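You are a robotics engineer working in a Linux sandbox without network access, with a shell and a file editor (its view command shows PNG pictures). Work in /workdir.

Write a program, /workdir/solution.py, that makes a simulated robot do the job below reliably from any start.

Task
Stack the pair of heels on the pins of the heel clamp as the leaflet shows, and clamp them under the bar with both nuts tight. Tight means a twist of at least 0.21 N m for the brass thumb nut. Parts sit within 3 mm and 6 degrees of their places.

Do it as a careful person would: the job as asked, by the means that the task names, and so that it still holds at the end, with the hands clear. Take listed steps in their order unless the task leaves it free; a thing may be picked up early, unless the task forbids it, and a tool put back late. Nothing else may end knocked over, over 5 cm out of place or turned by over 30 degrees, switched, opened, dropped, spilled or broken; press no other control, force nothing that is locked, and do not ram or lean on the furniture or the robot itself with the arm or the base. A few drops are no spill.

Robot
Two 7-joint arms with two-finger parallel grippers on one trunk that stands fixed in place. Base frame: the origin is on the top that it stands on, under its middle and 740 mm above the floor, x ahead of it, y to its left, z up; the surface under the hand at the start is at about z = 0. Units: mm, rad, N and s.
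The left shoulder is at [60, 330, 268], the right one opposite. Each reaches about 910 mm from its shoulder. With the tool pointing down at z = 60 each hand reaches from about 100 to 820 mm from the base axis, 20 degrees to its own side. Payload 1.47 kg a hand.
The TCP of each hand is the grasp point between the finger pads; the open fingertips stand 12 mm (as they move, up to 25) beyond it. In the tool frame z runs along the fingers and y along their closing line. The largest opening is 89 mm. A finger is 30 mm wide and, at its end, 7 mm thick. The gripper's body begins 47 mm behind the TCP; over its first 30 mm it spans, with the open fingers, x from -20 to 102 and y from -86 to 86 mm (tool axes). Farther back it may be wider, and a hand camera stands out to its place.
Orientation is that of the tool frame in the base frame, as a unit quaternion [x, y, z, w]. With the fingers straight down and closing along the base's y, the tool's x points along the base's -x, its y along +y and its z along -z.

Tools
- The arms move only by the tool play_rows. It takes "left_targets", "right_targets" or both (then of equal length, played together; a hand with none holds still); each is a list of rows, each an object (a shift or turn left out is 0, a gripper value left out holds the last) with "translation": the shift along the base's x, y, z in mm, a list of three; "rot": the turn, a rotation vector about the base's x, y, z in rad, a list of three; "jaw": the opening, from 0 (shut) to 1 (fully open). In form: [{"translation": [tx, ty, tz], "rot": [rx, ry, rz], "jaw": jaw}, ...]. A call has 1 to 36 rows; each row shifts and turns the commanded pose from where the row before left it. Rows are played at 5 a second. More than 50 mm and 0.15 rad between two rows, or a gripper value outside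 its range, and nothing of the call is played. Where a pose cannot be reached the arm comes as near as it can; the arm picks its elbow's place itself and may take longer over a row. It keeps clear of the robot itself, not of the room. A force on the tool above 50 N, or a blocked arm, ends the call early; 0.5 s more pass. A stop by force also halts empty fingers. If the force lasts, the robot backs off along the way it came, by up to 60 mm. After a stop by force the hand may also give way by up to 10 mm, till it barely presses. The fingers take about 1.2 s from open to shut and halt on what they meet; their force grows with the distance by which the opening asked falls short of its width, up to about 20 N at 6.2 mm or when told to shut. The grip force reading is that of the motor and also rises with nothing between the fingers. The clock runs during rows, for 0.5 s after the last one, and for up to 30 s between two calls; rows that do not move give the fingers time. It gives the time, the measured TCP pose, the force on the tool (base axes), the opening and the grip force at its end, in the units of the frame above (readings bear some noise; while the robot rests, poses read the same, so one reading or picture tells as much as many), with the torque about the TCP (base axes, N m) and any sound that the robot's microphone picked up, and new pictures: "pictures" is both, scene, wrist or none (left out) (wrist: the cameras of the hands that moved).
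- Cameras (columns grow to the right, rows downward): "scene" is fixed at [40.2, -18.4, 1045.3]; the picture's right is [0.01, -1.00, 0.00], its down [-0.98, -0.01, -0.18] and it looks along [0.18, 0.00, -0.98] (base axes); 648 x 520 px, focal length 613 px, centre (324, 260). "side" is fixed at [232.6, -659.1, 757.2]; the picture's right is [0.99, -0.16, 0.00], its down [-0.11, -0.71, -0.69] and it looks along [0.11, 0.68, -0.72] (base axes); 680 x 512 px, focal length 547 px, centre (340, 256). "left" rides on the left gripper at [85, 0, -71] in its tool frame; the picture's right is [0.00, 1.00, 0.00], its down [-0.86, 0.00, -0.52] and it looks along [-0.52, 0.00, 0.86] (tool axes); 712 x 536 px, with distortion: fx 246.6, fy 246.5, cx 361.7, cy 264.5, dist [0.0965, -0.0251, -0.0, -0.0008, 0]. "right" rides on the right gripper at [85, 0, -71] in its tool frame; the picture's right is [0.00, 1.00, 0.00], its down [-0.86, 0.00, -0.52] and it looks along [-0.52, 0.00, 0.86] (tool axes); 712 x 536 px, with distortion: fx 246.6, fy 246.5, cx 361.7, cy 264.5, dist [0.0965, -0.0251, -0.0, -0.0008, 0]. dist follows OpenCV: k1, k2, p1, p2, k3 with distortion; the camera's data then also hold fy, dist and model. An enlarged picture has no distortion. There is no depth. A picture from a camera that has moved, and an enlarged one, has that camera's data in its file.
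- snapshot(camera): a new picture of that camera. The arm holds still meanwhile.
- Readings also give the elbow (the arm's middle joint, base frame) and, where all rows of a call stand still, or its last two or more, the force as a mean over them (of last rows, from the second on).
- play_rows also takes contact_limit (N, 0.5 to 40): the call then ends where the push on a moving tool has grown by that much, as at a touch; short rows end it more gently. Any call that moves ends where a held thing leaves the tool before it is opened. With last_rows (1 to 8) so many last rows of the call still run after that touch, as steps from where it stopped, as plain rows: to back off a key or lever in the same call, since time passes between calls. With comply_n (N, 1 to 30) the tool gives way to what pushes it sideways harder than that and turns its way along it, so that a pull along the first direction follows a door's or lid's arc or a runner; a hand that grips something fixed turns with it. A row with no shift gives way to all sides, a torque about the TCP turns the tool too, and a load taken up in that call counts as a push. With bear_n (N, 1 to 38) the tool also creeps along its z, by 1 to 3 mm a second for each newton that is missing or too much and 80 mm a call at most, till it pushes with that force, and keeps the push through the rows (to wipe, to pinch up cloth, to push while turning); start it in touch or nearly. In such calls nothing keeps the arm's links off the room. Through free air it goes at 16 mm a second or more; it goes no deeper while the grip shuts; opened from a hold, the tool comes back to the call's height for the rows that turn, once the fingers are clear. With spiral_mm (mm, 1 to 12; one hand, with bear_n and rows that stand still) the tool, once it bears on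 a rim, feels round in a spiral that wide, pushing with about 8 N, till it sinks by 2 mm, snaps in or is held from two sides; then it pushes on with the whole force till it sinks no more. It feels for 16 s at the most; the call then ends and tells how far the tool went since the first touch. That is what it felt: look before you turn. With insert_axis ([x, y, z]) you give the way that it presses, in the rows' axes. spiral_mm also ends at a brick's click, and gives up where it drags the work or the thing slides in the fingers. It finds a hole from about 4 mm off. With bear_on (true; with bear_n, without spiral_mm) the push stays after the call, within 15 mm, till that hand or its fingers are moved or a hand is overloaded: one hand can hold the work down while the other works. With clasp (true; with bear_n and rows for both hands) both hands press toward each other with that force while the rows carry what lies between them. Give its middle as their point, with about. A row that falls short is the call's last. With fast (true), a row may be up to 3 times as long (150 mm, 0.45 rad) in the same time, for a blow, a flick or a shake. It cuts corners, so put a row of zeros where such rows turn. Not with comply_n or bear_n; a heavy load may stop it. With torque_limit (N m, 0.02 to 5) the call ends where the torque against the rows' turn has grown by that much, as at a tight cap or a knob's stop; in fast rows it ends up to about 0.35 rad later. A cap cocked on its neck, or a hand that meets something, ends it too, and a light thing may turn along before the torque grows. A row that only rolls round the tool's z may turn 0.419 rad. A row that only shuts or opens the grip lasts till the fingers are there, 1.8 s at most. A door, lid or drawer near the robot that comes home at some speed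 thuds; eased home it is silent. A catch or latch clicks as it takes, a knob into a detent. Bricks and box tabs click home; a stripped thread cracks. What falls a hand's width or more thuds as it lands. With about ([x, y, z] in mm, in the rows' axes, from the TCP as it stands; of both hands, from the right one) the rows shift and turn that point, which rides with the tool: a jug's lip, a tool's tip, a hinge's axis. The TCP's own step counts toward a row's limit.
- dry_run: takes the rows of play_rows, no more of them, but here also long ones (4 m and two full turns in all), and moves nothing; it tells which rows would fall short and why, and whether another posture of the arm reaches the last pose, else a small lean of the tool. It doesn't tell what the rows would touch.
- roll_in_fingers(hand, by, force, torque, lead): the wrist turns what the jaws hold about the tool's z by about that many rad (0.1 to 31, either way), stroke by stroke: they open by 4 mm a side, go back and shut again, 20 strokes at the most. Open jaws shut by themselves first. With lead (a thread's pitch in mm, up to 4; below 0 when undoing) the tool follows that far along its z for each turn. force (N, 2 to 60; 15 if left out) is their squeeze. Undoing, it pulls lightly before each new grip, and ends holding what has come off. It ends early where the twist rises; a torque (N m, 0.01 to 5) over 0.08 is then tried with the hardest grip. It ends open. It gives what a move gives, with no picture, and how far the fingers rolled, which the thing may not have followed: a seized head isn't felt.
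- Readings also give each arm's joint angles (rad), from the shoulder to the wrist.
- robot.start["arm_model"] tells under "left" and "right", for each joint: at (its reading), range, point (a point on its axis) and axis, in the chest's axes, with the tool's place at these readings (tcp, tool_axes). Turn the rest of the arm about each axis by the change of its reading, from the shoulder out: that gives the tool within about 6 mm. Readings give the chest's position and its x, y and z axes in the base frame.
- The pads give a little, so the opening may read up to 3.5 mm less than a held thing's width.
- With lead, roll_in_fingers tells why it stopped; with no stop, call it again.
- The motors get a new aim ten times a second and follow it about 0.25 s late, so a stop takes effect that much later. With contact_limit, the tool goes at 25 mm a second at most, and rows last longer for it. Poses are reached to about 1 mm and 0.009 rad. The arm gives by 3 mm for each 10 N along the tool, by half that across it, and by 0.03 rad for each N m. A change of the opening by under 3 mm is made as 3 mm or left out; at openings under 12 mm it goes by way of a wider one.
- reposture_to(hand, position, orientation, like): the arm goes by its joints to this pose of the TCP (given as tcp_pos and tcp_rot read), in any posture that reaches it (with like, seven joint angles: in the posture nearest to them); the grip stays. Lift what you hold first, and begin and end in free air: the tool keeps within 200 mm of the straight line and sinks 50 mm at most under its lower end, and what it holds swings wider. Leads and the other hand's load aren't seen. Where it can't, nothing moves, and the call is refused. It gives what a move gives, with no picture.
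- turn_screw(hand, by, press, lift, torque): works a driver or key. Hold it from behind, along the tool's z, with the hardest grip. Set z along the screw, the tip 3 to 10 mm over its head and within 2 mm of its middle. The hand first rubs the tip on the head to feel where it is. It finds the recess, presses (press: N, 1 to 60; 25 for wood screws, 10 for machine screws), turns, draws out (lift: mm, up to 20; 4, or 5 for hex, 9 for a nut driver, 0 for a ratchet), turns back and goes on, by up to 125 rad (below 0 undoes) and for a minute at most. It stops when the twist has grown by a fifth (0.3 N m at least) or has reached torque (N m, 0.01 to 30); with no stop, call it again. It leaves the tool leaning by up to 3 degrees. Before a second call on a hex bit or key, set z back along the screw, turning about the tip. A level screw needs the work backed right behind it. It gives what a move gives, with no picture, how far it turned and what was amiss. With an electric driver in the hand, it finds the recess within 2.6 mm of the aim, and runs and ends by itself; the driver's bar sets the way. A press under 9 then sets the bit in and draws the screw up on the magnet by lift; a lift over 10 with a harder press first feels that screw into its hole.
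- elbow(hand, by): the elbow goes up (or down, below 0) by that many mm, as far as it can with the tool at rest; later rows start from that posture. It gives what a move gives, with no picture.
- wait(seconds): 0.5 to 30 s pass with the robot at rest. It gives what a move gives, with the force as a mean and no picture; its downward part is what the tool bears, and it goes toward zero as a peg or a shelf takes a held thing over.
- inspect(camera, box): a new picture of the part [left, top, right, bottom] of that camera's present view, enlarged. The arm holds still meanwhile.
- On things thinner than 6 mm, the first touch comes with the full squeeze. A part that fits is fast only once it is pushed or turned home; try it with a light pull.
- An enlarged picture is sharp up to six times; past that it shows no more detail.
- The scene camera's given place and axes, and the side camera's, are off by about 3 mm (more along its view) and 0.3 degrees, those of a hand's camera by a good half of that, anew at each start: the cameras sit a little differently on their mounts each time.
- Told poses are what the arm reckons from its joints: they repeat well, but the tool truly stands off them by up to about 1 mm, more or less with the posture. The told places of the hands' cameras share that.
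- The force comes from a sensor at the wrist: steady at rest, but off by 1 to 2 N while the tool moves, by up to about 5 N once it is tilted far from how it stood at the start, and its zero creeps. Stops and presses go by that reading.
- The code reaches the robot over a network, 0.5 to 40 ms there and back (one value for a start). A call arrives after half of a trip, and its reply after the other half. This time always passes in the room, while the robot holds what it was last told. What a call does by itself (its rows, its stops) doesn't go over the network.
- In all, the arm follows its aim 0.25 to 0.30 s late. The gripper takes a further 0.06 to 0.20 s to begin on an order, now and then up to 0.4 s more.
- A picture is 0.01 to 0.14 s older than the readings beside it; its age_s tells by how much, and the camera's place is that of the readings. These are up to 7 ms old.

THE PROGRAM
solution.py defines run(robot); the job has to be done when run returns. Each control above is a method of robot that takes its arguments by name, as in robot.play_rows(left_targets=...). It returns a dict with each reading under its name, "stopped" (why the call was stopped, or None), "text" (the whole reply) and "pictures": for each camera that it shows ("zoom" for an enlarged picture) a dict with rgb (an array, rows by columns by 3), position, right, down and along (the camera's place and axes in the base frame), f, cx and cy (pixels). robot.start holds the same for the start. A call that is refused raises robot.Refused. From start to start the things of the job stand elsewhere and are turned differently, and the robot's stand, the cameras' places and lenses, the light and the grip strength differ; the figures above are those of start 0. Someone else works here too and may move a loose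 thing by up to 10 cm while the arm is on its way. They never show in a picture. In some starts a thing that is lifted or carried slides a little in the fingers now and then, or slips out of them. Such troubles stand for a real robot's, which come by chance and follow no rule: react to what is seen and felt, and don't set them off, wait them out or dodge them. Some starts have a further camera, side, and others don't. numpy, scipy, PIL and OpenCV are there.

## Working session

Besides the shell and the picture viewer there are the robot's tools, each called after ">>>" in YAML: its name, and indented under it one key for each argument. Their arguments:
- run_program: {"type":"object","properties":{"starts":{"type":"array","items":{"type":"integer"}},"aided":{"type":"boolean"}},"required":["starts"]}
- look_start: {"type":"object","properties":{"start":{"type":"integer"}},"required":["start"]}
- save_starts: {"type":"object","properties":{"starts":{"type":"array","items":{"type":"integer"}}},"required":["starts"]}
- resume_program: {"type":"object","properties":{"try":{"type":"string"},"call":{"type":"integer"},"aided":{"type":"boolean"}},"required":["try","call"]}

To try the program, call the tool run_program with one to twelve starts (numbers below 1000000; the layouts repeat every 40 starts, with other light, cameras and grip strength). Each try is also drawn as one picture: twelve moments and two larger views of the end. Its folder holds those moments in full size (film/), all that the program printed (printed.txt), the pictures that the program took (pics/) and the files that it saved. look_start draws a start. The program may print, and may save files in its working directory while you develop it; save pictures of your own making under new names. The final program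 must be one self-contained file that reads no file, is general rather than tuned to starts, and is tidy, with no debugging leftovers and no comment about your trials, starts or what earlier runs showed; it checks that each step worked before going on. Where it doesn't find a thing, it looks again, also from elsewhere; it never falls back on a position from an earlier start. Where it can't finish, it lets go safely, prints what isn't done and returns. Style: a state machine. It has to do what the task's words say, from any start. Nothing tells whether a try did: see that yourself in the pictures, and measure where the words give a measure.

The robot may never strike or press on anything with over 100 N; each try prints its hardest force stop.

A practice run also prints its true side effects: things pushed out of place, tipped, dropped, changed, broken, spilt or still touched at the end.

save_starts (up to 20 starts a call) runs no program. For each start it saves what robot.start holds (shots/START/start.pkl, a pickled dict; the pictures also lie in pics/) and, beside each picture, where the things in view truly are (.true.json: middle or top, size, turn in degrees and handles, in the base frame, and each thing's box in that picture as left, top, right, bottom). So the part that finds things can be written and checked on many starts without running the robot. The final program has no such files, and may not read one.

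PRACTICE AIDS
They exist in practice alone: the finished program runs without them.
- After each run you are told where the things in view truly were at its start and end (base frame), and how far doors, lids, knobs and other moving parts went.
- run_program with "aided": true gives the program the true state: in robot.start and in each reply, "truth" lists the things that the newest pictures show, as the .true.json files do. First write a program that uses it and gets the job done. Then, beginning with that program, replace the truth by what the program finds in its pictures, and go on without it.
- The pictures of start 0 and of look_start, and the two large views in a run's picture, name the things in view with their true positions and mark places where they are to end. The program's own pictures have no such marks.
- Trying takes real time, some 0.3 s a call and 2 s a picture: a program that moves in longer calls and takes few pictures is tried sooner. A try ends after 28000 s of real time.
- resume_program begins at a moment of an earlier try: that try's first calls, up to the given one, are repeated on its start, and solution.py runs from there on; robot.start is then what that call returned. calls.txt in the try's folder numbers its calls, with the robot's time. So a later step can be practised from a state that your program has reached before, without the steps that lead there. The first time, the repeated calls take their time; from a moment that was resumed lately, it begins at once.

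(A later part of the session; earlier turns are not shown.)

View /workdir/view/a.png

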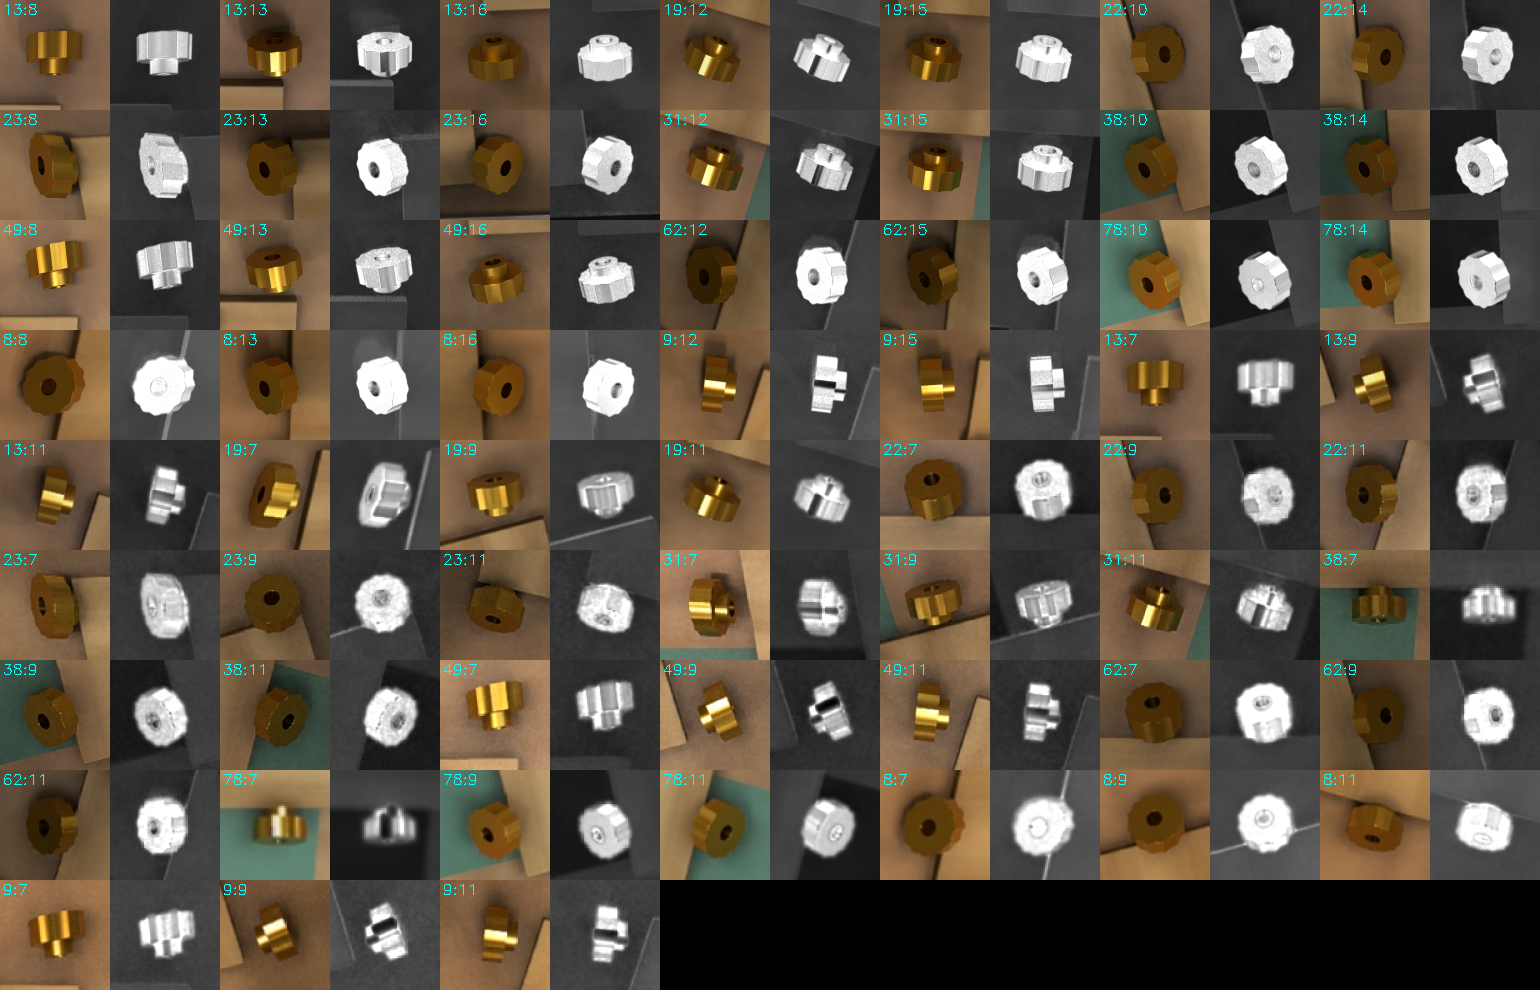

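```bash
cd /workdir && wc -l src/*.py && cat src/j_job.py
```

```text
   91 src/a_base.py
   82 src/b_solid.py
  298 src/c_arm.py
  266 src/d_vision.py
  172 src/e_things.py
  196 src/f_arms.py
   59 src/g_find.py
  204 src/h_grips.py
  240 src/i_bench.py
  438 src/j_job.py
    4 src/z_run.py
 2050 total


# --------------------------------------------------------------------------- the job

READY = 38.0            # from this far off a part is seen a last time before it is gripped
NEAR = 5.0              # from this far over the pins or studs a held part is lined up
MOST_SETBACKS = 10      # on the way to one seat
SNUG, TIGHT, AMPLY_TIGHT = 0.12, 0.21, 0.33     # twists on a nut, in N m
GIVE = 0.07             # in mm for each newton with which a nut pulls the hand sideways

# Where a part does not go on at once, it is tried again a little to each side.
PECKS = [np.zeros(3)] + [rotation(UP * 0.8 * np.pi * k)[:, 0] for k in range(5)]


class Impasse(Exception):
    """The job cannot be finished."""


def entry_height(kind):
    """The height over the clamp's foot at which a part meets the pins or studs."""
    return STUD_TOP if kind in (BAR, NUT) else PIN_TOP


class Job:
    """The state machine.  Each state is a method that gives the next state, or raises a Setback."""

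    def __init__(self, robot):
        self.arms = Arms(robot)
        self.bench = Bench(self.arms)
        self.part = None        # the sighting of the part in work
        self.plan = None        # how it is taken up
        self.grip = None        # how it is held; None while the hands are empty
        self.placing = None     # where it is bound for
        self.seat = None        # that place in the clamp's frame
        self.aside = False      # whether it is only to be moved to a handier place
        self.sought = None      # a missing kind of thing, and where to look first
        self.turned = 0.0       # how far the nut in work has been turned
        self.idle_twist = 0.0   # what the wrist reads with the fingers open about that nut
        self.relief = None      # how far the hand has given way to that nut's sideways pull
        self.setbacks = 0

    @property
    def hand(self):
        return self.plan.hand

    def run(self, state=None):
        state = state or self.prepare
        while state is not None:
            try:
                state = state()
            except Setback as setback:
                print(f"Setback: {setback}.")
                self.setbacks += 1
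                state = self.recover if self.setbacks <= MOST_SETBACKS else self.give_up
            except Impasse as impasse:
                print(f"Impasse: {impasse}.")
                state = self.give_up

    # ----- finding things

    def prepare(self):
        """Find the leaflet, so as to keep clear of it, and how the hands' cameras sit."""
        arms = self.arms
        leaflet = find_leaflet([arms.viewed(*shot) for shot in arms.robot.start["pictures"].items()])
        if leaflet is None:
            arms.room.solids = [leaflet_solid(390.0, 0.0, 900.0)]
        else:
            arms.room.solids = [leaflet_solid(*leaflet[0])]
            self.bench.middle = leaflet[0][1]
        for hand in HANDS:
            arms.calibrate(hand)
        return self.survey

    def survey(self):
        for outlook in self.bench.survey():
            self.bench.scan(*outlook)
        return self.choose

    def lose(self, thing, place):
        """Forget where a thing was, and have it searched for about a place."""
        if thing in self.bench.things:
            self.bench.things.remove(thing)
        self.sought = thing.kind, place[:2]

    def search(self):
        (kind, place), self.sought = self.sought, None
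        missing = self.bench.missing(kind)
        for count, outlook in enumerate(self.bench.outlooks(place)):
            self.bench.scan(*outlook, (kind,), (0.0, 22.0, 45.0) if count and kind is not CLAMP else (0.0,))
            if self.bench.missing(kind) < missing:
                return self.choose if self.grip is None else self.carry
        raise Impasse(f"a {kind.name} cannot be found")

    # ----- taking up a part

    def seat_goals(self):
        kind, seats = self.bench.next_step()
        turns = {BAR: np.pi * np.arange(2), NUT: np.pi / 6 * np.arange(12)}.get(kind, [0.0])
        return [(0.0, self.bench.clamp.frame @ seat @ flat_pose(0, 0, 0, yaw)) for seat in seats for yaw in turns]

    def choose(self):
        """Decide which part goes on next, and how."""
        bench = self.bench
        kind = bench.next_step()[0]
        if kind is None:
            return self.finish
        if bench.missing(CLAMP) or not bench.sighted(kind):
            self.sought = CLAMP if bench.missing(CLAMP) else kind, None
            return self.search
        parts = bench.sighted(kind)[::-1]
        for self.part in parts:
            self.seat = bench.seat_of(self.part)
            if self.seat is not None:
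                return self.engage if kind is NUT else self.note_mounted
        if self.setbacks > MOST_SETBACKS:
            raise Impasse(f"no {kind.name} comes to lie as it has to")
        for self.aside, self.part in itertools.product((False, True), parts):
            self.plan = self.plan_aside() if self.aside else self.plan_mounting()
            if self.plan is not None:
                return self.examine
        self.lose(self.part, self.part.middle)
        raise Setback(f"no hand can take up a {kind.name} as it seems to lie")

    def note_mounted(self):
        self.bench.mount(self.part, self.seat)
        self.setbacks, self.turned = 0, 0.0
        return self.choose

    def plan_mounting(self):
        part, goals = self.part, self.seat_goals()
        if tilt_of(part.frame) > MOST_TILT:
            return None
        return plan_transfer(self.arms, part, upright_grips(part.kind), lambda grip: goals, self.bench.solids(part))

    def plan_aside(self):
        part, spots = self.part, self.bench.free_spots(self.part)
        fallen = part.kind is NUT and tilt_of(part.frame) > MOST_TILT
        grips = righting_grips(part.frame) if fallen else upright_grips(part.kind, steep=True)
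        return plan_transfer(self.arms, part, grips, lambda grip: resting_goals(part, grip, spots), self.bench.solids(part))

    def examine(self):
        """Come up to the part, and see on the way that it still lies as planned."""
        arms, part, plan = self.arms, self.part, self.plan
        planned = part.frame
        arms.go(plan.hand, plan.run.first)
        arms.grip(plan.hand, plan.opening)
        for distance in (HOVER, READY):
            if distance < HOVER:
                arms.move(plan.hand, plan.grip.tool(part.frame) @ pose(-distance * UP))
            if not self.bench.measure(plan.hand, part):
                self.lose(part, part.middle)
                raise Setback(f"the {part.kind.name} is not where it was")
            if not is_near(part.frame, planned, 6.0, 0.1):
                part.failed_grips.clear()
                raise Setback(f"the {part.kind.name} does not lie as it seemed to")
        return self.grasp

    def holds(self):
        return -6 < self.arms.opening(self.hand) - self.grip.width < 4

    def grasp(self):
        arms, part, hand, grip = self.arms, self.part, self.hand, self.plan.grip
        tool = grip.tool(part.frame)
        leaving = departure(part.kind, grip, tool)
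        part.failed_grips.append((hand, grip.held))
        if not arms.reaches(hand, [tool] + leaving):
            raise Setback(f"the {hand} hand does not reach the {part.kind.name}")
        arms.move(hand, tool @ pose((4 - READY) * UP))
        if arms.feel(hand, tool, 5.0, 3.0) > 2.5:
            raise Setback(f"something is in the fingers' way at the {part.kind.name}")
        arms.grip(hand, 0.0)
        self.grip = grip
        if not self.holds():
            self.grip = None
            arms.grip(hand, self.plan.opening)
            raise Setback(f"the fingers missed the {part.kind.name}")
        self.bench.things.remove(part)
        arms.loads[hand] = part.kind, grip.held
        for target in leaving:
            arms.move(hand, target, 12.0)
        return self.carry

    # ----- carrying and mounting it

    def carry(self):
        """Take the part over an open seat, or over a free spot where that cannot be."""
        arms, bench, part = self.arms, self.bench, self.part
        if not self.holds():
            raise Setback(f"the {part.kind.name} has slipped out of the fingers")
        for self.aside in (self.aside, True):
            goals = resting_goals(part, self.grip, bench.free_spots(part)) if self.aside else self.seat_goals()
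            self.placing = plan_placing(arms.room, self.hand, part.kind, self.grip, goals, bench.solids(), arms.joints(self.hand))
            if self.placing is not None:
                arms.go(self.hand, self.placing.run.first)
                return self.set_down if self.aside else self.align
        raise Impasse(f"there is no place for the {part.kind.name}")

    def see_load(self):
        """Find how the part sits in the fingers.  Gives whether the picture bears that out."""
        arms, kind, grip = self.arms, self.part.kind, self.grip
        if not self.holds():
            raise Setback(f"the {kind.name} has slipped out of the fingers")
        tool = arms.tool(self.hand)
        view = arms.look(self.hand, surroundings(kind, tool @ grip.held, 10))
        pivot = pose(UP * (tip_depth(grip.width) - 3))
        guesses = [tool @ pivot @ pose((x, 0, 0), rotation((0, turn, 0))) @ inverse(pivot) @ grip.held
                   for turn in (0, 0.25, -0.25) for x in (0, 7, -7)]
        model = kind.squeezed(grip.held[1, :3], arms.opening(self.hand) / grip.width) if kind is TIP else kind
        found = best_fit(model, guesses, view, (5, 0.7, 4, 0.05, 0.15, 0.05), (), tool[:3, :3], 0.8)
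        if found.support > kind.proof:
            self.grip = Grip(inverse(tool) @ found.frame, grip.width, grip.cost)
            arms.loads[self.hand] = kind, self.grip.held
        self.part.frame = tool @ self.grip.held
        return found.support > kind.proof

    def let_go(self, opening):
        """Open the fingers, and leave the part as a loose one where it is now."""
        arms, part = self.arms, self.part
        part.frame = arms.tool(self.hand) @ self.grip.held
        arms.grip(self.hand, opening)
        self.grip, arms.loads = None, {}
        part.failed_grips.clear()
        self.bench.things.append(part)
        arms.rise(self.hand)

    def set_down(self):
        arms, hand, planned = self.arms, self.hand, self.grip
        self.see_load()
        if not is_near(self.grip.held, planned.held, 3.0, 0.1):
            return self.carry
        tool = planned.tool(self.placing.goal)
        arms.feel(hand, shifted(tool, UP * 20), 6.0, 5.0)
        if arms.feel(hand, shifted(tool, -UP), 4.0) > 7:
            raise Setback(f"something is in the way of the {self.part.kind.name}")
        self.let_go(self.placing.opening)
        self.part.frame = levelled(self.part.frame, self.part.middle)
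        self.setbacks += 1
        return self.check

    def seated_tool(self, height=0.0):
        """The tool's pose with the part over its seat."""
        seat = turned_like(self.part.kind, self.bench.clamp.frame @ self.seat, self.placing.goal)
        return self.grip.tool(shifted(seat, UP * height))

    def see_clamp(self):
        """Find the clamp exactly; where the load hides it, from either side."""
        arms, bench, hand = self.arms, self.bench, self.hand
        if bench.locate_clamp(hand):
            return
        start = arms.aims[hand]
        sides = [shifted(start, bench.clamp.frame[:3, 1] * way) for way in (50, -50)]
        for side in sorted(sides, key=lambda side: -side[0, 3]):
            if arms.can_move(hand, side):
                arms.move(hand, side)
                found = bench.locate_clamp(hand)
                arms.move(hand, start)
                if found:
                    return
        self.lose(bench.clamp, bench.clamp.middle)
        raise Setback("the clamp is not where it was")

    def align(self):
        """Line the part up just over the pins or studs, by pictures of both."""
        arms, bench, kind, hand = self.arms, self.bench, self.part.kind, self.hand
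        self.seat = min(bench.next_step()[1], key=lambda seat: apart(bench.clamp.frame @ seat, self.placing.goal)[0])
        for attempt in range(5):
            if not self.see_load():
                self.aside = True
                raise Setback(f"the {kind.name} cannot be made out in the fingers")
            if attempt == 0:
                self.see_clamp()
            else:
                bench.locate_clamp(hand)
            target, end = self.seated_tool(entry_height(kind) - self.seat[2, 3] + NEAR), self.seated_tool()
            if not hand_is_clear(end, (self.grip.width,), bench.solids()) or not arms.reaches(hand, [target, end]):
                self.aside = True
                raise Setback(f"the {kind.name} cannot be put on as it is held")
            if is_near(arms.tool(hand), target, 2.0, 0.02):
                return self.insert
            if not is_near(shifted(arms.tool(hand), UP * (target - arms.tool(hand))[2, 3]), target, 5.0, 0.05):
                arms.move(hand, carrying_pose(kind, self.grip, end), 15.0)
            arms.move(hand, target, 15.0)
        raise Setback(f"the {kind.name} does not line up")

    def insert(self):
        arms, kind, hand = self.arms, self.part.kind, self.hand
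        rest, push, step = (THREAD_TOP - self.seat[2, 3], 4.0, 1.0) if kind is NUT else (0.0, 9.0, 1.5)
        for offset in PECKS:
            above = shifted(self.seated_tool(entry_height(kind) - self.seat[2, 3] + 3), offset)
            arms.move(hand, above)
            arms.feel(hand, shifted(self.seated_tool(rest - 1.5), offset), push, step)
            if (arms.tool(hand) - self.seated_tool(rest))[2, 3] < 1.8 or arms.feel(hand, above, 12.0) > 2:
                self.let_go(self.placing.opening)
                return self.check
        raise Setback(f"the {kind.name} did not go down to its seat")

    def check(self):
        """See where the part has come to lie."""
        if not self.bench.measure(self.hand, self.part):
            self.lose(self.part, self.part.middle)
            raise Setback(f"the {self.part.kind.name} is not where it was let go")
        return self.choose

    # ----- screwing down a nut

    def see_nut(self):
        """Find the nut on its stud.  Gives its height over its seat."""
        bench, nut = self.bench, self.part
        view = self.arms.look(self.hand, surroundings(NUT, nut.frame, 15))
        guesses = [flat_pose(*nut.frame[:3, 3], yaw) for yaw in np.arange(3) * np.pi / 18]
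        found = best_fit(NUT, guesses, view, (2, 2, 2, 0.03, 0.03, 0.2), bench.screens(nut, bench.clamp))
        if found.support < NUT.proof:
            self.lose(nut, nut.middle)
            raise Setback("the nut is not to be seen on its stud")
        nut.frame = found.frame
        offset = (found.frame - bench.clamp.frame @ self.seat)[:3, 3]
        return offset[2]

    def engage(self):
        """Bring open fingers about a nut that sits on its stud."""
        arms, nut = self.arms, self.part
        strokes = [plan_stroke(arms, hand, self.bench.clamp.frame @ self.seat) for hand in HANDS]
        if not any(strokes):
            raise Impasse("no hand can turn the nut")
        self.plan = stroke = min(filter(None, strokes), key=lambda one: one.cost + 0.5 * arms.is_parked(one.hand))
        self.relief = np.zeros(3)
        arms.go(stroke.hand, stroke.posture)
        arms.grip(stroke.hand, NUT_GRIP_WIDTH + RELEASE)
        self.see_nut()
        if not arms.reaches(stroke.hand, [stroke.tool(nut.frame), *self.helix(stroke.tool(nut.frame), stroke.angle, 0.3)]):
            arms.room.refused[stroke.hand].append(stroke.posture)
            raise Setback(f"the {stroke.hand} hand does not reach all round the nut")
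        arms.move(stroke.hand, stroke.tool(nut.frame, NUT_HEIGHT + 3))
        self.see_nut()
        if arms.feel(stroke.hand, stroke.tool(nut.frame)) > 2.5:
            raise Setback("something is in the fingers' way at the nut")
        return self.run_down

    def helix(self, start, angle, step):
        """The poses by which a tool turns clockwise with the nut."""
        axis = (start @ self.plan.grip.held)[:3, 3]
        return [shifted(turned(start, -UP * turn, axis), -UP * PITCH * turn / (2 * np.pi))
                for turn in np.linspace(0, angle, int(abs(angle) / step) + 2)[1:]]

    def stroke_done(self):
        """How far the hand has turned since the stroke's beginning."""
        return wrap(self.plan.yaw - yaw_of(self.arms.aims[self.hand] @ self.plan.grip.held) - 2.5) + 2.5

    def run_down(self):
        """Make one stroke, which ends early where the nut meets the bar."""
        arms, hand, stroke, nut = self.arms, self.hand, self.plan, self.part
        height = self.see_nut()
        if self.turned > 2 * np.pi * (THREAD_TOP - self.seat[2, 3] + 5) / PITCH:
            raise Impasse("the nut turns without coming tight")
        arms.move(hand, shifted(stroke.tool(nut.frame), self.relief))
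        idle_force, self.idle_twist = arms.force(hand), arms.twist(hand)
        arms.grip(hand, 0.0)
        first_force = arms.force(hand)
        if abs(arms.opening(hand) - NUT_GRIP_WIDTH) > 4:
            raise Setback("the fingers missed the nut")
        height -= PITCH * stroke.angle / (2 * np.pi)
        stopped = arms.play(hand, self.helix(arms.aims[hand], stroke.angle, 0.14 if height > 1 else 0.08), torque_limit=SNUG)
        pull = (first_force + arms.force(hand)) / 2 - idle_force
        self.relief = np.clip(self.relief + GIVE * pull * (1, 1, 0), -2.5, 2.5)
        if stopped and height > 1.5:
            raise Setback(f"the nut does not turn freely ({stopped})")
        return self.tighten if stopped else self.turn_back

    def turn_back(self):
        arms, hand, angle = self.arms, self.hand, self.stroke_done()
        self.turned += angle
        self.part.frame = shifted(self.part.frame, -UP * PITCH * angle / (2 * np.pi))
        arms.grip(hand, NUT_GRIP_WIDTH + RELEASE)
        if arms.play(hand, self.helix(arms.aims[hand], -angle, 0.14)):
            raise Setback("the hand could not turn back about the nut")
        arms.settle(hand)
        return self.run_down

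    def tighten(self):
        """Turn on in small steps till the twist is ample, or till the nut forces the fingers apart."""
        arms, hand = self.arms, self.hand
        twists, width = [0.0, 0.0], arms.opening(hand)
        while self.stroke_done() < self.plan.angle:
            if arms.play(hand, self.helix(arms.aims[hand], 0.035, 0.02)):
                raise Setback("the hand was stopped while tightening")
            twists.append(arms.twist(hand) - self.idle_twist)
            twist, slipping = np.convolve(twists, np.ones(3) / 3, "valid").max(), arms.opening(hand) > width + 1
            if twist > (TIGHT + 0.04 if slipping else AMPLY_TIGHT):
                print(f"A nut is tight, with a twist of {twist:.2f} N m.")
                arms.grip(hand, NUT_GRIP_WIDTH + RELEASE)
                arms.rise(hand)
                return self.note_mounted
            if slipping:
                raise Setback(f"the fingers slipped round the nut at {twist:.2f} N m")
        return self.turn_back

    # ----- when things go wrong, and the end

    def recover(self):
        """Get the hands clear of the work, and go on from what they hold."""
        arms = self.arms
        if isinstance(self.plan, Stroke):
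            arms.grip(self.hand, NUT_GRIP_WIDTH + RELEASE)
        if self.grip is not None and not self.holds():
            self.grip, arms.loads = None, {}
            self.lose(self.part, arms.tool(self.hand)[:3, 3])
            arms.rise(self.hand)
            arms.grip(self.hand, FULL_OPENING)
        for hand in HANDS:
            arms.rise(hand)
        if self.sought is not None:
            return self.search
        return self.choose if self.grip is None else self.carry

    def give_up(self):
        """Put down what is held: on a free spot or, failing that, on what lies under the hand."""
        arms = self.arms
        with suppress(Setback, Impasse):
            self.recover()
            if self.grip is not None:
                self.aside = True
                self.carry()
        if self.grip is not None:
            with suppress(Setback):
                lowest = apply(arms.tool(self.hand), arms.load_points(self.hand))[:, 2].min()
                arms.feel(self.hand, shifted(arms.aims[self.hand], -UP * lowest), 4.0)
            with suppress(Setback):
                self.let_go(self.grip.width + RELEASE)
        return self.finish

    def finish(self):
        """Take both hands away from the work, and tell what is left undone."""
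        for hand in sorted(HANDS, key=self.arms.is_parked):
            with suppress(Setback):
                self.arms.park(hand)
        undone = [f"{len(seats) - self.bench.count_mounted(kind)} x {kind.name}"
                  for kind, seats in STEPS if self.bench.count_mounted(kind) < len(seats)]
        print(f"Not done: {', '.join(undone)}." if undone else "The heels are stacked and clamped.")
```

```bash
cd /workdir && cat src/a_base.py src/c_arm.py
```

```text
"""Stack a pair of heels on the pins of a heel clamp and clamp them under the bar.

Every thing is found in pictures by fitting a model of its edges.  Every posture is
chosen by inverse kinematics against a capsule model of the robot and the room.  The job
itself is a state machine (class Job) in which each state checks its own outcome.

Poses are 4 x 4 matrices in the base frame; units are mm, rad, N and s.
"""
import itertools
from contextlib import suppress
from dataclasses import dataclass, field, replace

import cv2
import numpy as np
from scipy.spatial.transform import Rotation

UP = np.array([0.0, 0.0, 1.0])
HANDS = ("left", "right")
OTHER = {"left": "right", "right": "left"}


# --------------------------------------------------------------------------- geometry

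def rotation(vector):
    return Rotation.from_rotvec(vector).as_matrix()


def rotation_vector(matrix):
    return Rotation.from_matrix(matrix[:3, :3]).as_rotvec()


def pose(position=(0, 0, 0), matrix=np.eye(3)):
    result = np.eye(4)
    result[:3, :3] = matrix
    result[:3, 3] = position
    return result


def flat_pose(x, y, z, yaw=0.0):
    return pose((x, y, z), rotation(UP * yaw))


def inverse(frame):
    return pose(-frame[:3, :3].T @ frame[:3, 3], frame[:3, :3].T)


def apply(frame, points):
    return np.asarray(points, float) @ frame[:3, :3].T + frame[:3, 3]


def shifted(frame, shift):
    return pose(frame[:3, 3] + shift, frame[:3, :3])


def turned(frame, vector, about):
    """The frame turned by a rotation vector about a point."""
    matrix = rotation(vector)
    return pose(about + matrix @ (frame[:3, 3] - about), matrix @ frame[:3, :3])


def yaw_of(frame):
    return np.arctan2(frame[1, 0] - frame[0, 1], frame[0, 0] + frame[1, 1])


def tilt_of(frame):
    return np.arccos(np.clip(frame[2, 2], -1, 1))


def wrap(angle, period=2 * np.pi):
    return (angle + period / 2) % period - period / 2


def norm(vectors):
    return np.linalg.norm(vectors, axis=-1)


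def unit(vectors):
    return vectors / (norm(vectors)[..., None] + 1e-12)


def apart(one, two):
    """Distance and angle between two poses."""
    return norm(one[:3, 3] - two[:3, 3]), norm(rotation_vector(inverse(one) @ two))


def is_near(one, two, distance, angle):
    return all(np.less(apart(one, two), (distance, angle)))


def box_points(low, high):
    return np.array(list(itertools.product(*zip(low, high))), float)


# --------------------------------------------------------------------------- the arms

# The left arm is the mirror image of the right one, so one chain serves both.
MIRROR = {"left": np.array([1.0, -1.0, 1.0]), "right": np.ones(3)}
SHOULDER = np.array([60.0, -330.0, 268.0])
LINKS = np.array([(0, 0, 0), (0, 0, 0), (0, 0, 0), (52.5, 0, 293), (-77.5, 0, 342.5), (0, 0, 0), (-76, 0, 97)])
FLANGE_TO_TCP = 150.0
FLANGE_TO_TOOL = np.diag([-1.0, -1.0, 1.0])
JOINT_LOW = np.array([-3.054, -2.024, -3.054, -0.052, -3.054, -1.658, -3.054]) + 0.06
JOINT_HIGH = np.array([3.054, 2.059, 3.054, 3.159, 3.054, 3.106, 3.054]) - 0.06

# Capsules, with the margins that the robot itself keeps: link (7 is the tool), one end, the other end, radius.
ARM_CAPSULES = (
    (0, (10, -1, -268), (17, -1, -200), 61), (0, (13, -6, -188), (4, 0, -63), 56),
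    (0, (-80, -20, -235), (-80, 20, -235), 22), (1, (5, -11, -4), (-8, 55, 8), 54),
    (2, (0, 78, 0), (0, 78, 110), 48), (2, (0, 0, 110), (0, 78, 110), 49), (2, (0, 0, 110), (0, 0, 215), 46),
    (3, (0, 0, 215), (52, 0, 293), 47), (3, (52, -10, 293), (52, 28, 293), 48),
    (4, (0, -66, 0), (-77, -66, 85), 46), (4, (-77, -66, 85), (-77, 0, 85), 46), (4, (-77, 0, 85), (-77, 0, 180), 45),
    (5, (0, 0, -165), (0, -62, -85), 38), (5, (0, -62, -85), (0, -62, 0), 38),
    (6, (0, -20, 0), (0, 25, 0), 40), (6, (0, 0, 0), (-76, 0, 0), 40), (6, (-76, 0, -25), (-76, 0, 97), 42),
    (7, (0, -20, -140), (0, -20, -80), 37), (7, (0, 20, -140), (0, 20, -80), 37),
    (7, (-27, 0, -103), (-27, 0, -88), 37), (7, (93, -6, -80), (93, 6, -80), 20),
    (7, (35, 0, -120), (85, 0, -85), 8), (7, (0, -74, -63), (0, 74, -63), 18), (7, (0, -42, 7), (0, 42, 7), 21),
)
TRUNK_CAPSULES = (((0, 0, 0), (0, 0, 42), 52), ((-120, 13, 97), (64, 13, 97), 17), ((-120, -13, 97), (64, -13, 97), 17),
                  ((0, 0, 105), (-220, 0, 950), 27), ((-230, -60, 1000), (-230, 60, 1000), 110))
CAPSULE_LINK, CAPSULE_A, CAPSULE_B, CAPSULE_R = (np.array(column) for column in zip(*ARM_CAPSULES))
TRUNK_A, TRUNK_B, TRUNK_R = (np.array(column, float) for column in zip(*TRUNK_CAPSULES))
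SELF_PAIRS = np.nonzero(CAPSULE_LINK[None] - CAPSULE_LINK[:, None] >= np.where(CAPSULE_LINK < 4, 4, 3))
LEAST_GAP = 8.0
TRAVEL_HEIGHT = 84.0    # fingers and loads travel above everything on the bench


def joint_turn(angles, joint):
    """Rotation matrices of a joint: the even ones turn about z, the odd ones about y."""
    i, j = (2, 0) if joint % 2 else (0, 1)
    matrices = np.tile(np.eye(3), np.shape(angles) + (1, 1))
    matrices[..., i, i] = matrices[..., j, j] = np.cos(angles)
    matrices[..., j, i] = np.sin(angles)
    matrices[..., i, j] = -np.sin(angles)
    return matrices


def link_frames(joints):
    """Origins and axes of the right arm's base, its links 1 to 6 and its tool."""
    joints = np.asarray(joints, float)
    origins = [np.broadcast_to(SHOULDER, joints.shape[:-1] + (3,))]
    axes = [np.broadcast_to(np.eye(3), joints.shape[:-1] + (3, 3))]
    for joint, link in enumerate(LINKS):
        origins.append(origins[-1] + axes[-1] @ link)
        axes.append(axes[-1] @ joint_turn(joints[..., joint], joint))
    origins[7] = origins[7] + FLANGE_TO_TCP * axes[7][..., 2]
    axes[7] = axes[7] @ FLANGE_TO_TOOL
    return np.stack(origins, -2), np.stack(axes, -3)


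def mirrored(hand, frame):
    signs = np.r_[MIRROR[hand], 1.0]
    return frame * np.outer(signs, signs)


def tool_pose(hand, joints):
    origins, axes = link_frames(joints)
    return mirrored(hand, pose(origins[7], axes[7]))


def arm_capsules(hand, joints):
    origins, axes = link_frames(joints)
    origins, axes = origins[..., CAPSULE_LINK, :], axes[..., CAPSULE_LINK, :, :]
    return [(origins + (axes @ ends[..., None])[..., 0]) * MIRROR[hand] for ends in (CAPSULE_A, CAPSULE_B)]


def postures(hand, tool):
    """The elbow-up postures that reach a tool pose, sampled over the last joint's angle."""
    tool = mirrored(hand, tool)
    q7, bend, flip = (grid.ravel() for grid in np.meshgrid(np.arange(-2.99, 2.99, 0.006), (1, -1), (1, -1)))
    wrist_axes = tool[:3, :3] @ FLANGE_TO_TOOL @ joint_turn(-q7, 6)
    reach = tool[:3, 3] - FLANGE_TO_TCP * tool[:3, 2] - wrist_axes @ LINKS[6] - SHOULDER
    line, upper, fore = unit(reach), norm(LINKS[3]), norm(LINKS[4])
    with np.errstate(invalid="ignore", divide="ignore"):
        q4 = (np.arccos((norm(reach) ** 2 - upper ** 2 - fore ** 2) / (2 * upper * fore))
              + np.arctan2(LINKS[3, 0], LINKS[3, 2]) - np.arctan2(LINKS[4, 0], LINKS[4, 2]))
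        in_plane = LINKS[3] + joint_turn(q4, 3) @ LINKS[4]
        slope = np.arctan2(in_plane[:, 0], in_plane[:, 2])
        # The arm's plane swivels about the line to the wrist till the forearm is square to joint 6.
        share = (line * wrist_axes[:, :, 1]).sum(1)
        across = wrist_axes[:, :, 1] - share[:, None] * line
        cosine = -share / norm(across) / np.tan(q4 - slope)
        sine = bend * np.sqrt(1 - cosine ** 2)
        square = cosine[:, None] * unit(across) + sine[:, None] * np.cross(line, unit(across))
        y3 = np.cross(line, square)
        z3 = np.cos(slope)[:, None] * line - np.sin(slope)[:, None] * square
        upper_axes = np.stack([np.cross(y3, z3), y3, z3], -1)
        rest = np.swapaxes(upper_axes @ joint_turn(q4, 3), 1, 2) @ wrist_axes
        joints = np.column_stack([
            np.arctan2(flip * z3[:, 1], flip * z3[:, 0]), flip * np.arccos(np.clip(z3[:, 2], -1, 1)),
            np.arctan2(flip * y3[:, 2], -flip * upper_axes[:, 2, 0]), q4,
            np.arctan2(-rest[:, 0, 1], rest[:, 1, 1]), np.arctan2(-rest[:, 2, 0], rest[:, 2, 2]), q7])
        elbow_up = ((upper_axes @ LINKS[3])[:, 2] > 70) & (np.abs(y3[:, 2]) < 0.62)
        return joints[elbow_up & in_range(joints)]


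def in_range(joints):
    return ((joints > JOINT_LOW) & (joints < JOINT_HIGH)).all(-1)


def awkwardness(joints):
    """A cost that favours an upright arm plane and joints far from their ends."""
    swivel = link_frames(joints)[1][..., 3, 2, 1]
    room = np.minimum(joints - JOINT_LOW, JOINT_HIGH - joints)
    return (4 * swivel ** 2 + 0.25 * joints[..., 2] ** 2 + 0.1 * np.abs(joints[..., 4])
            + 6 * (np.maximum(0.35 - room, 0) ** 2).sum(-1) + 3 * np.maximum(0.8 - joints[..., 3], 0))


def follow(hand, joints, tool):
    """The postures that reach a nearby tool pose by the least change from the given ones."""
    tool = mirrored(hand, tool)
    joints = np.array(joints, float)
    for _ in range(4):
        origins, axes = link_frames(joints)
        spins = np.stack([axes[:, joint + 1, :, 1 if joint % 2 else 2] for joint in range(7)], 1)
        jacobian = np.concatenate([np.cross(spins, origins[:, 7:] - origins[:, 1:]) / 300, spins], 2)
        turn = Rotation.from_matrix(tool[:3, :3] @ np.swapaxes(axes[:, 7], 1, 2)).as_rotvec()
        error = np.column_stack([(tool[:3, 3] - origins[:, 7]) / 300, turn])
        square = np.swapaxes(jacobian, 1, 2) @ jacobian + 1e-4 * np.eye(6)
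        joints += (jacobian @ np.linalg.solve(square, error[..., None]))[..., 0]
    return joints, norm(error) < 0.003


def between(start, end, step=25.0, turn_step=0.2, about=np.zeros(3)):
    """Poses from start (left out) to end, along which a point of the tool runs straight."""
    shift = apply(end, about) - apply(start, about)
    turn = rotation_vector(end @ inverse(start))
    count = int(max(1, np.ceil(norm(shift) / step), np.ceil(norm(turn) / turn_step)))
    return [shifted(turned(start, turn * k / count, apply(start, about)), shift * k / count)
            for k in range(1, count + 1)]


@dataclass
class Room:
    """What the arms have to keep clear of."""
    low: np.ndarray = field(default_factory=lambda: np.array([-330.0, -900.0, 28.0]))
    high: np.ndarray = field(default_factory=lambda: np.array([565.0, 540.0, 900.0]))
    solids: list = field(default_factory=list)
    refused: dict = field(default_factory=lambda: {hand: [] for hand in HANDS})     # postures, by hand

    def take_in(self, points, margin):
        """Widen the room to the left, to places that are known to be free."""
        self.high[1] = max(self.high[1], points[:, 1].max() + margin)


@dataclass
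class Run:
    """A way of running through some poses: its cost and its first and last postures."""
    cost: float
    first: np.ndarray
    last: np.ndarray


def crowding(gaps):
    return np.maximum(30 - gaps, 0) / 15 + 99 * (gaps < LEAST_GAP)


class Planner:
    """Postures and routes for one arm, with the other arm at rest."""

    def __init__(self, hand, room, other_joints, load=np.zeros((0, 3))):
        """load: points of what the hand holds, in the tool frame."""
        self.hand, self.room = hand, room
        ends = arm_capsules(OTHER[hand], other_joints)
        self.fixed = (np.vstack([ends[0], TRUNK_A]), np.vstack([ends[1], TRUNK_B]),
                      np.r_[CAPSULE_R + np.where(CAPSULE_LINK < 2, 0, 20), TRUNK_R + 3])
        self.tips = box_points((-15, -52, 0), (15, 52, 25))
        self.load = load

    def clearance(self, joints, travelling=False):
        """The least gap to the robot itself and to the room, for each posture."""
        a, b = arm_capsules(self.hand, joints)
        i, j = SELF_PAIRS
        gaps = [(segment_distance(a[:, i], b[:, i], a[:, j], b[:, j]) - CAPSULE_R[i] - CAPSULE_R[j]).min(1)]
        moving = CAPSULE_LINK > 1
        a_moving, b_moving, radii = a[:, moving], b[:, moving], CAPSULE_R[moving]
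        to_fixed = segment_distance(a_moving[:, :, None], b_moving[:, :, None], *self.fixed[:2])
        gaps.append((to_fixed - radii[:, None] - self.fixed[2]).min((1, 2)))
        body = slice(None, None if travelling else -1)
        points = np.concatenate([a_moving[:, body], b_moving[:, body], (a_moving + b_moving)[:, body] / 2], 1)
        radii = np.tile(radii[body], 3)
        inside = np.minimum(points - self.room.low, self.room.high - points).min(2)
        gaps.append((inside - radii).min(1) + 8)
        gaps += [(solid.gap(points) - radii).min(1) for solid in self.room.solids]
        gaps += [100 * np.abs(joints - posture).max(1) for posture in self.room.refused[self.hand]]
        origins, axes = link_frames(joints)
        carried = np.vstack([self.tips, self.load])
        carried = ((carried * MIRROR[self.hand]) @ np.swapaxes(axes[:, 7], 1, 2) + origins[:, 7:]) * MIRROR[self.hand]
        if travelling:
            gaps.append(carried[..., 2].min(1) - TRAVEL_HEIGHT + 8)
            gaps += [solid.gap(carried).min(1) for solid in self.room.solids]
        if len(self.load):
            own, load = CAPSULE_LINK < 4, carried[:, len(self.tips):, None]
            gaps.append((segment_distance(load, load, a[:, None, own], b[:, None, own]) - CAPSULE_R[own]).min((1, 2)))
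            gaps.append((segment_distance(load, load, *self.fixed[:2]) - self.fixed[2]).min((1, 2)))
        return np.min(gaps, 0)

    def runs(self, poses, near=None):
        """The best ways of running through poses, each a small step from the one before.

        Gives their costs, their postures at each pose, and their least gaps up to each pose."""
        joints = postures(self.hand, poses[0])
        costs = awkwardness(joints)
        if near is not None:
            costs = costs + 0.15 * np.abs(joints - near).max(1) + 0.02 * np.abs(joints - near).sum(1)
        order = np.argsort(costs)
        kept = order[np.sort(np.unique(np.round(joints[order] / 0.3), axis=0, return_index=True)[1])][:60]
        if not len(kept):
            return costs, np.zeros((0, len(poses), 7)), np.zeros((0, len(poses)))
        gaps = self.clearance(joints[kept])
        best = np.argsort(costs[kept] + crowding(gaps))[:10]
        ways, gaps = [joints[kept][best]], [gaps[best]]
        for step in poses[1:]:
            joints, reached = follow(self.hand, ways[-1], step) if gaps[-1].max() >= LEAST_GAP else (ways[-1], False)
            ways.append(joints)
            fine = reached & in_range(joints)
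            gaps.append(np.where(fine, np.minimum(gaps[-1], self.clearance(joints) if fine.any() else 0), 0))
        return costs[kept][best], np.stack(ways, 1), np.stack(gaps, 1)

    def run(self, poses, near=None):
        """The best way through poses in straight lines, or None where there is none."""
        steps = poses[:1] + [step for one, two in zip(poses, poses[1:]) for step in between(one, two, 35, 0.25)]
        costs, ways, gaps = self.runs(steps, near)
        if not (gaps[:, -1] >= LEAST_GAP).any():
            return None
        costs = costs + crowding(gaps[:, -1])
        return Run(costs.min(), ways[costs.argmin(), 0], ways[costs.argmin(), -1])

    def is_free(self, start, end, least):
        """Whether the straight way in joint space is clear; least(posture) gives the gap needed."""
        joints = np.linspace(start, end, int(np.abs(end - start).max() / 0.05) + 2)
        return bool((self.clearance(joints, travelling=True) >= least(joints)).all())

    def route(self, start, goal):
        """Postures through which the arm gets from start to goal, or None."""
        ends = np.array([start, goal])
        end_gaps = self.clearance(ends, travelling=True)
        if end_gaps[1] < 0:
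            return None

        def least(joints):
            away = np.abs(joints[:, None] - ends).max(2)
            return np.minimum((np.minimum(end_gaps, 9) - 2 + 25 * np.maximum(away - 0.25, 0)).min(1), 18)

        if self.is_free(start, goal, least):
            return [goal]
        random = np.random.default_rng(0)
        trees = [[(start, None)], [(goal, None)]]
        for attempt in range(500):
            spread = np.array([0.5, 0.3, 0.3, 0.4, 0.5, 0.4, 1.0]) * (0.3 + attempt / 200)
            via = start + (goal - start) * random.uniform(0, 1, 7) ** random.choice([0.3, 1, 3])
            via = np.clip(via + spread * random.normal(size=7), JOINT_LOW, JOINT_HIGH)
            if self.clearance(via[None], travelling=True)[0] < 22:
                continue
            nearest = [min(tree, key=lambda node: norm(node[0] - via)) for tree in trees]
            joined = [self.is_free(node[0], via, least) for node in nearest]
            if all(joined):
                way = ancestors(nearest[0])[::-1] + [via] + ancestors(nearest[1])
                return self.tightened(way, least)[1:]
            for tree, node, free in zip(trees, nearest, joined):
                if free:
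                    tree.append((via, node))
        return None

    def tightened(self, way, least):
        """A route with needless postures dropped and the others drawn toward their neighbours."""
        k = 1
        while k < len(way) - 1:
            if self.is_free(way[k - 1], way[k + 1], least):
                del way[k]
                continue
            for joint, share in itertools.product(range(7), (1.0, 0.5)):
                via = way[k].copy()
                via[joint] += share * ((way[k - 1][joint] + way[k + 1][joint]) / 2 - via[joint])
                if self.is_free(way[k - 1], via, least) and self.is_free(via, way[k + 1], least):
                    way[k] = via
            k += 1
        return way

    def legs(self, start, end):
        """A straight way in joint space, cut so that the tool runs fairly straight on each leg."""
        path = link_frames(np.linspace(start, end, 15))[0][:, 7]
        bulge = segment_distance(path, path, path[0], path[-1]).max()
        if bulge < 110 and path[:, 2].min() > min(path[0, 2], path[-1, 2]) - 25:
            return [end]
        return self.legs(start, (start + end) / 2) + self.legs((start + end) / 2, end)


def ancestors(node):
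    return [] if node is None else [node[0]] + ancestors(node[1])
```

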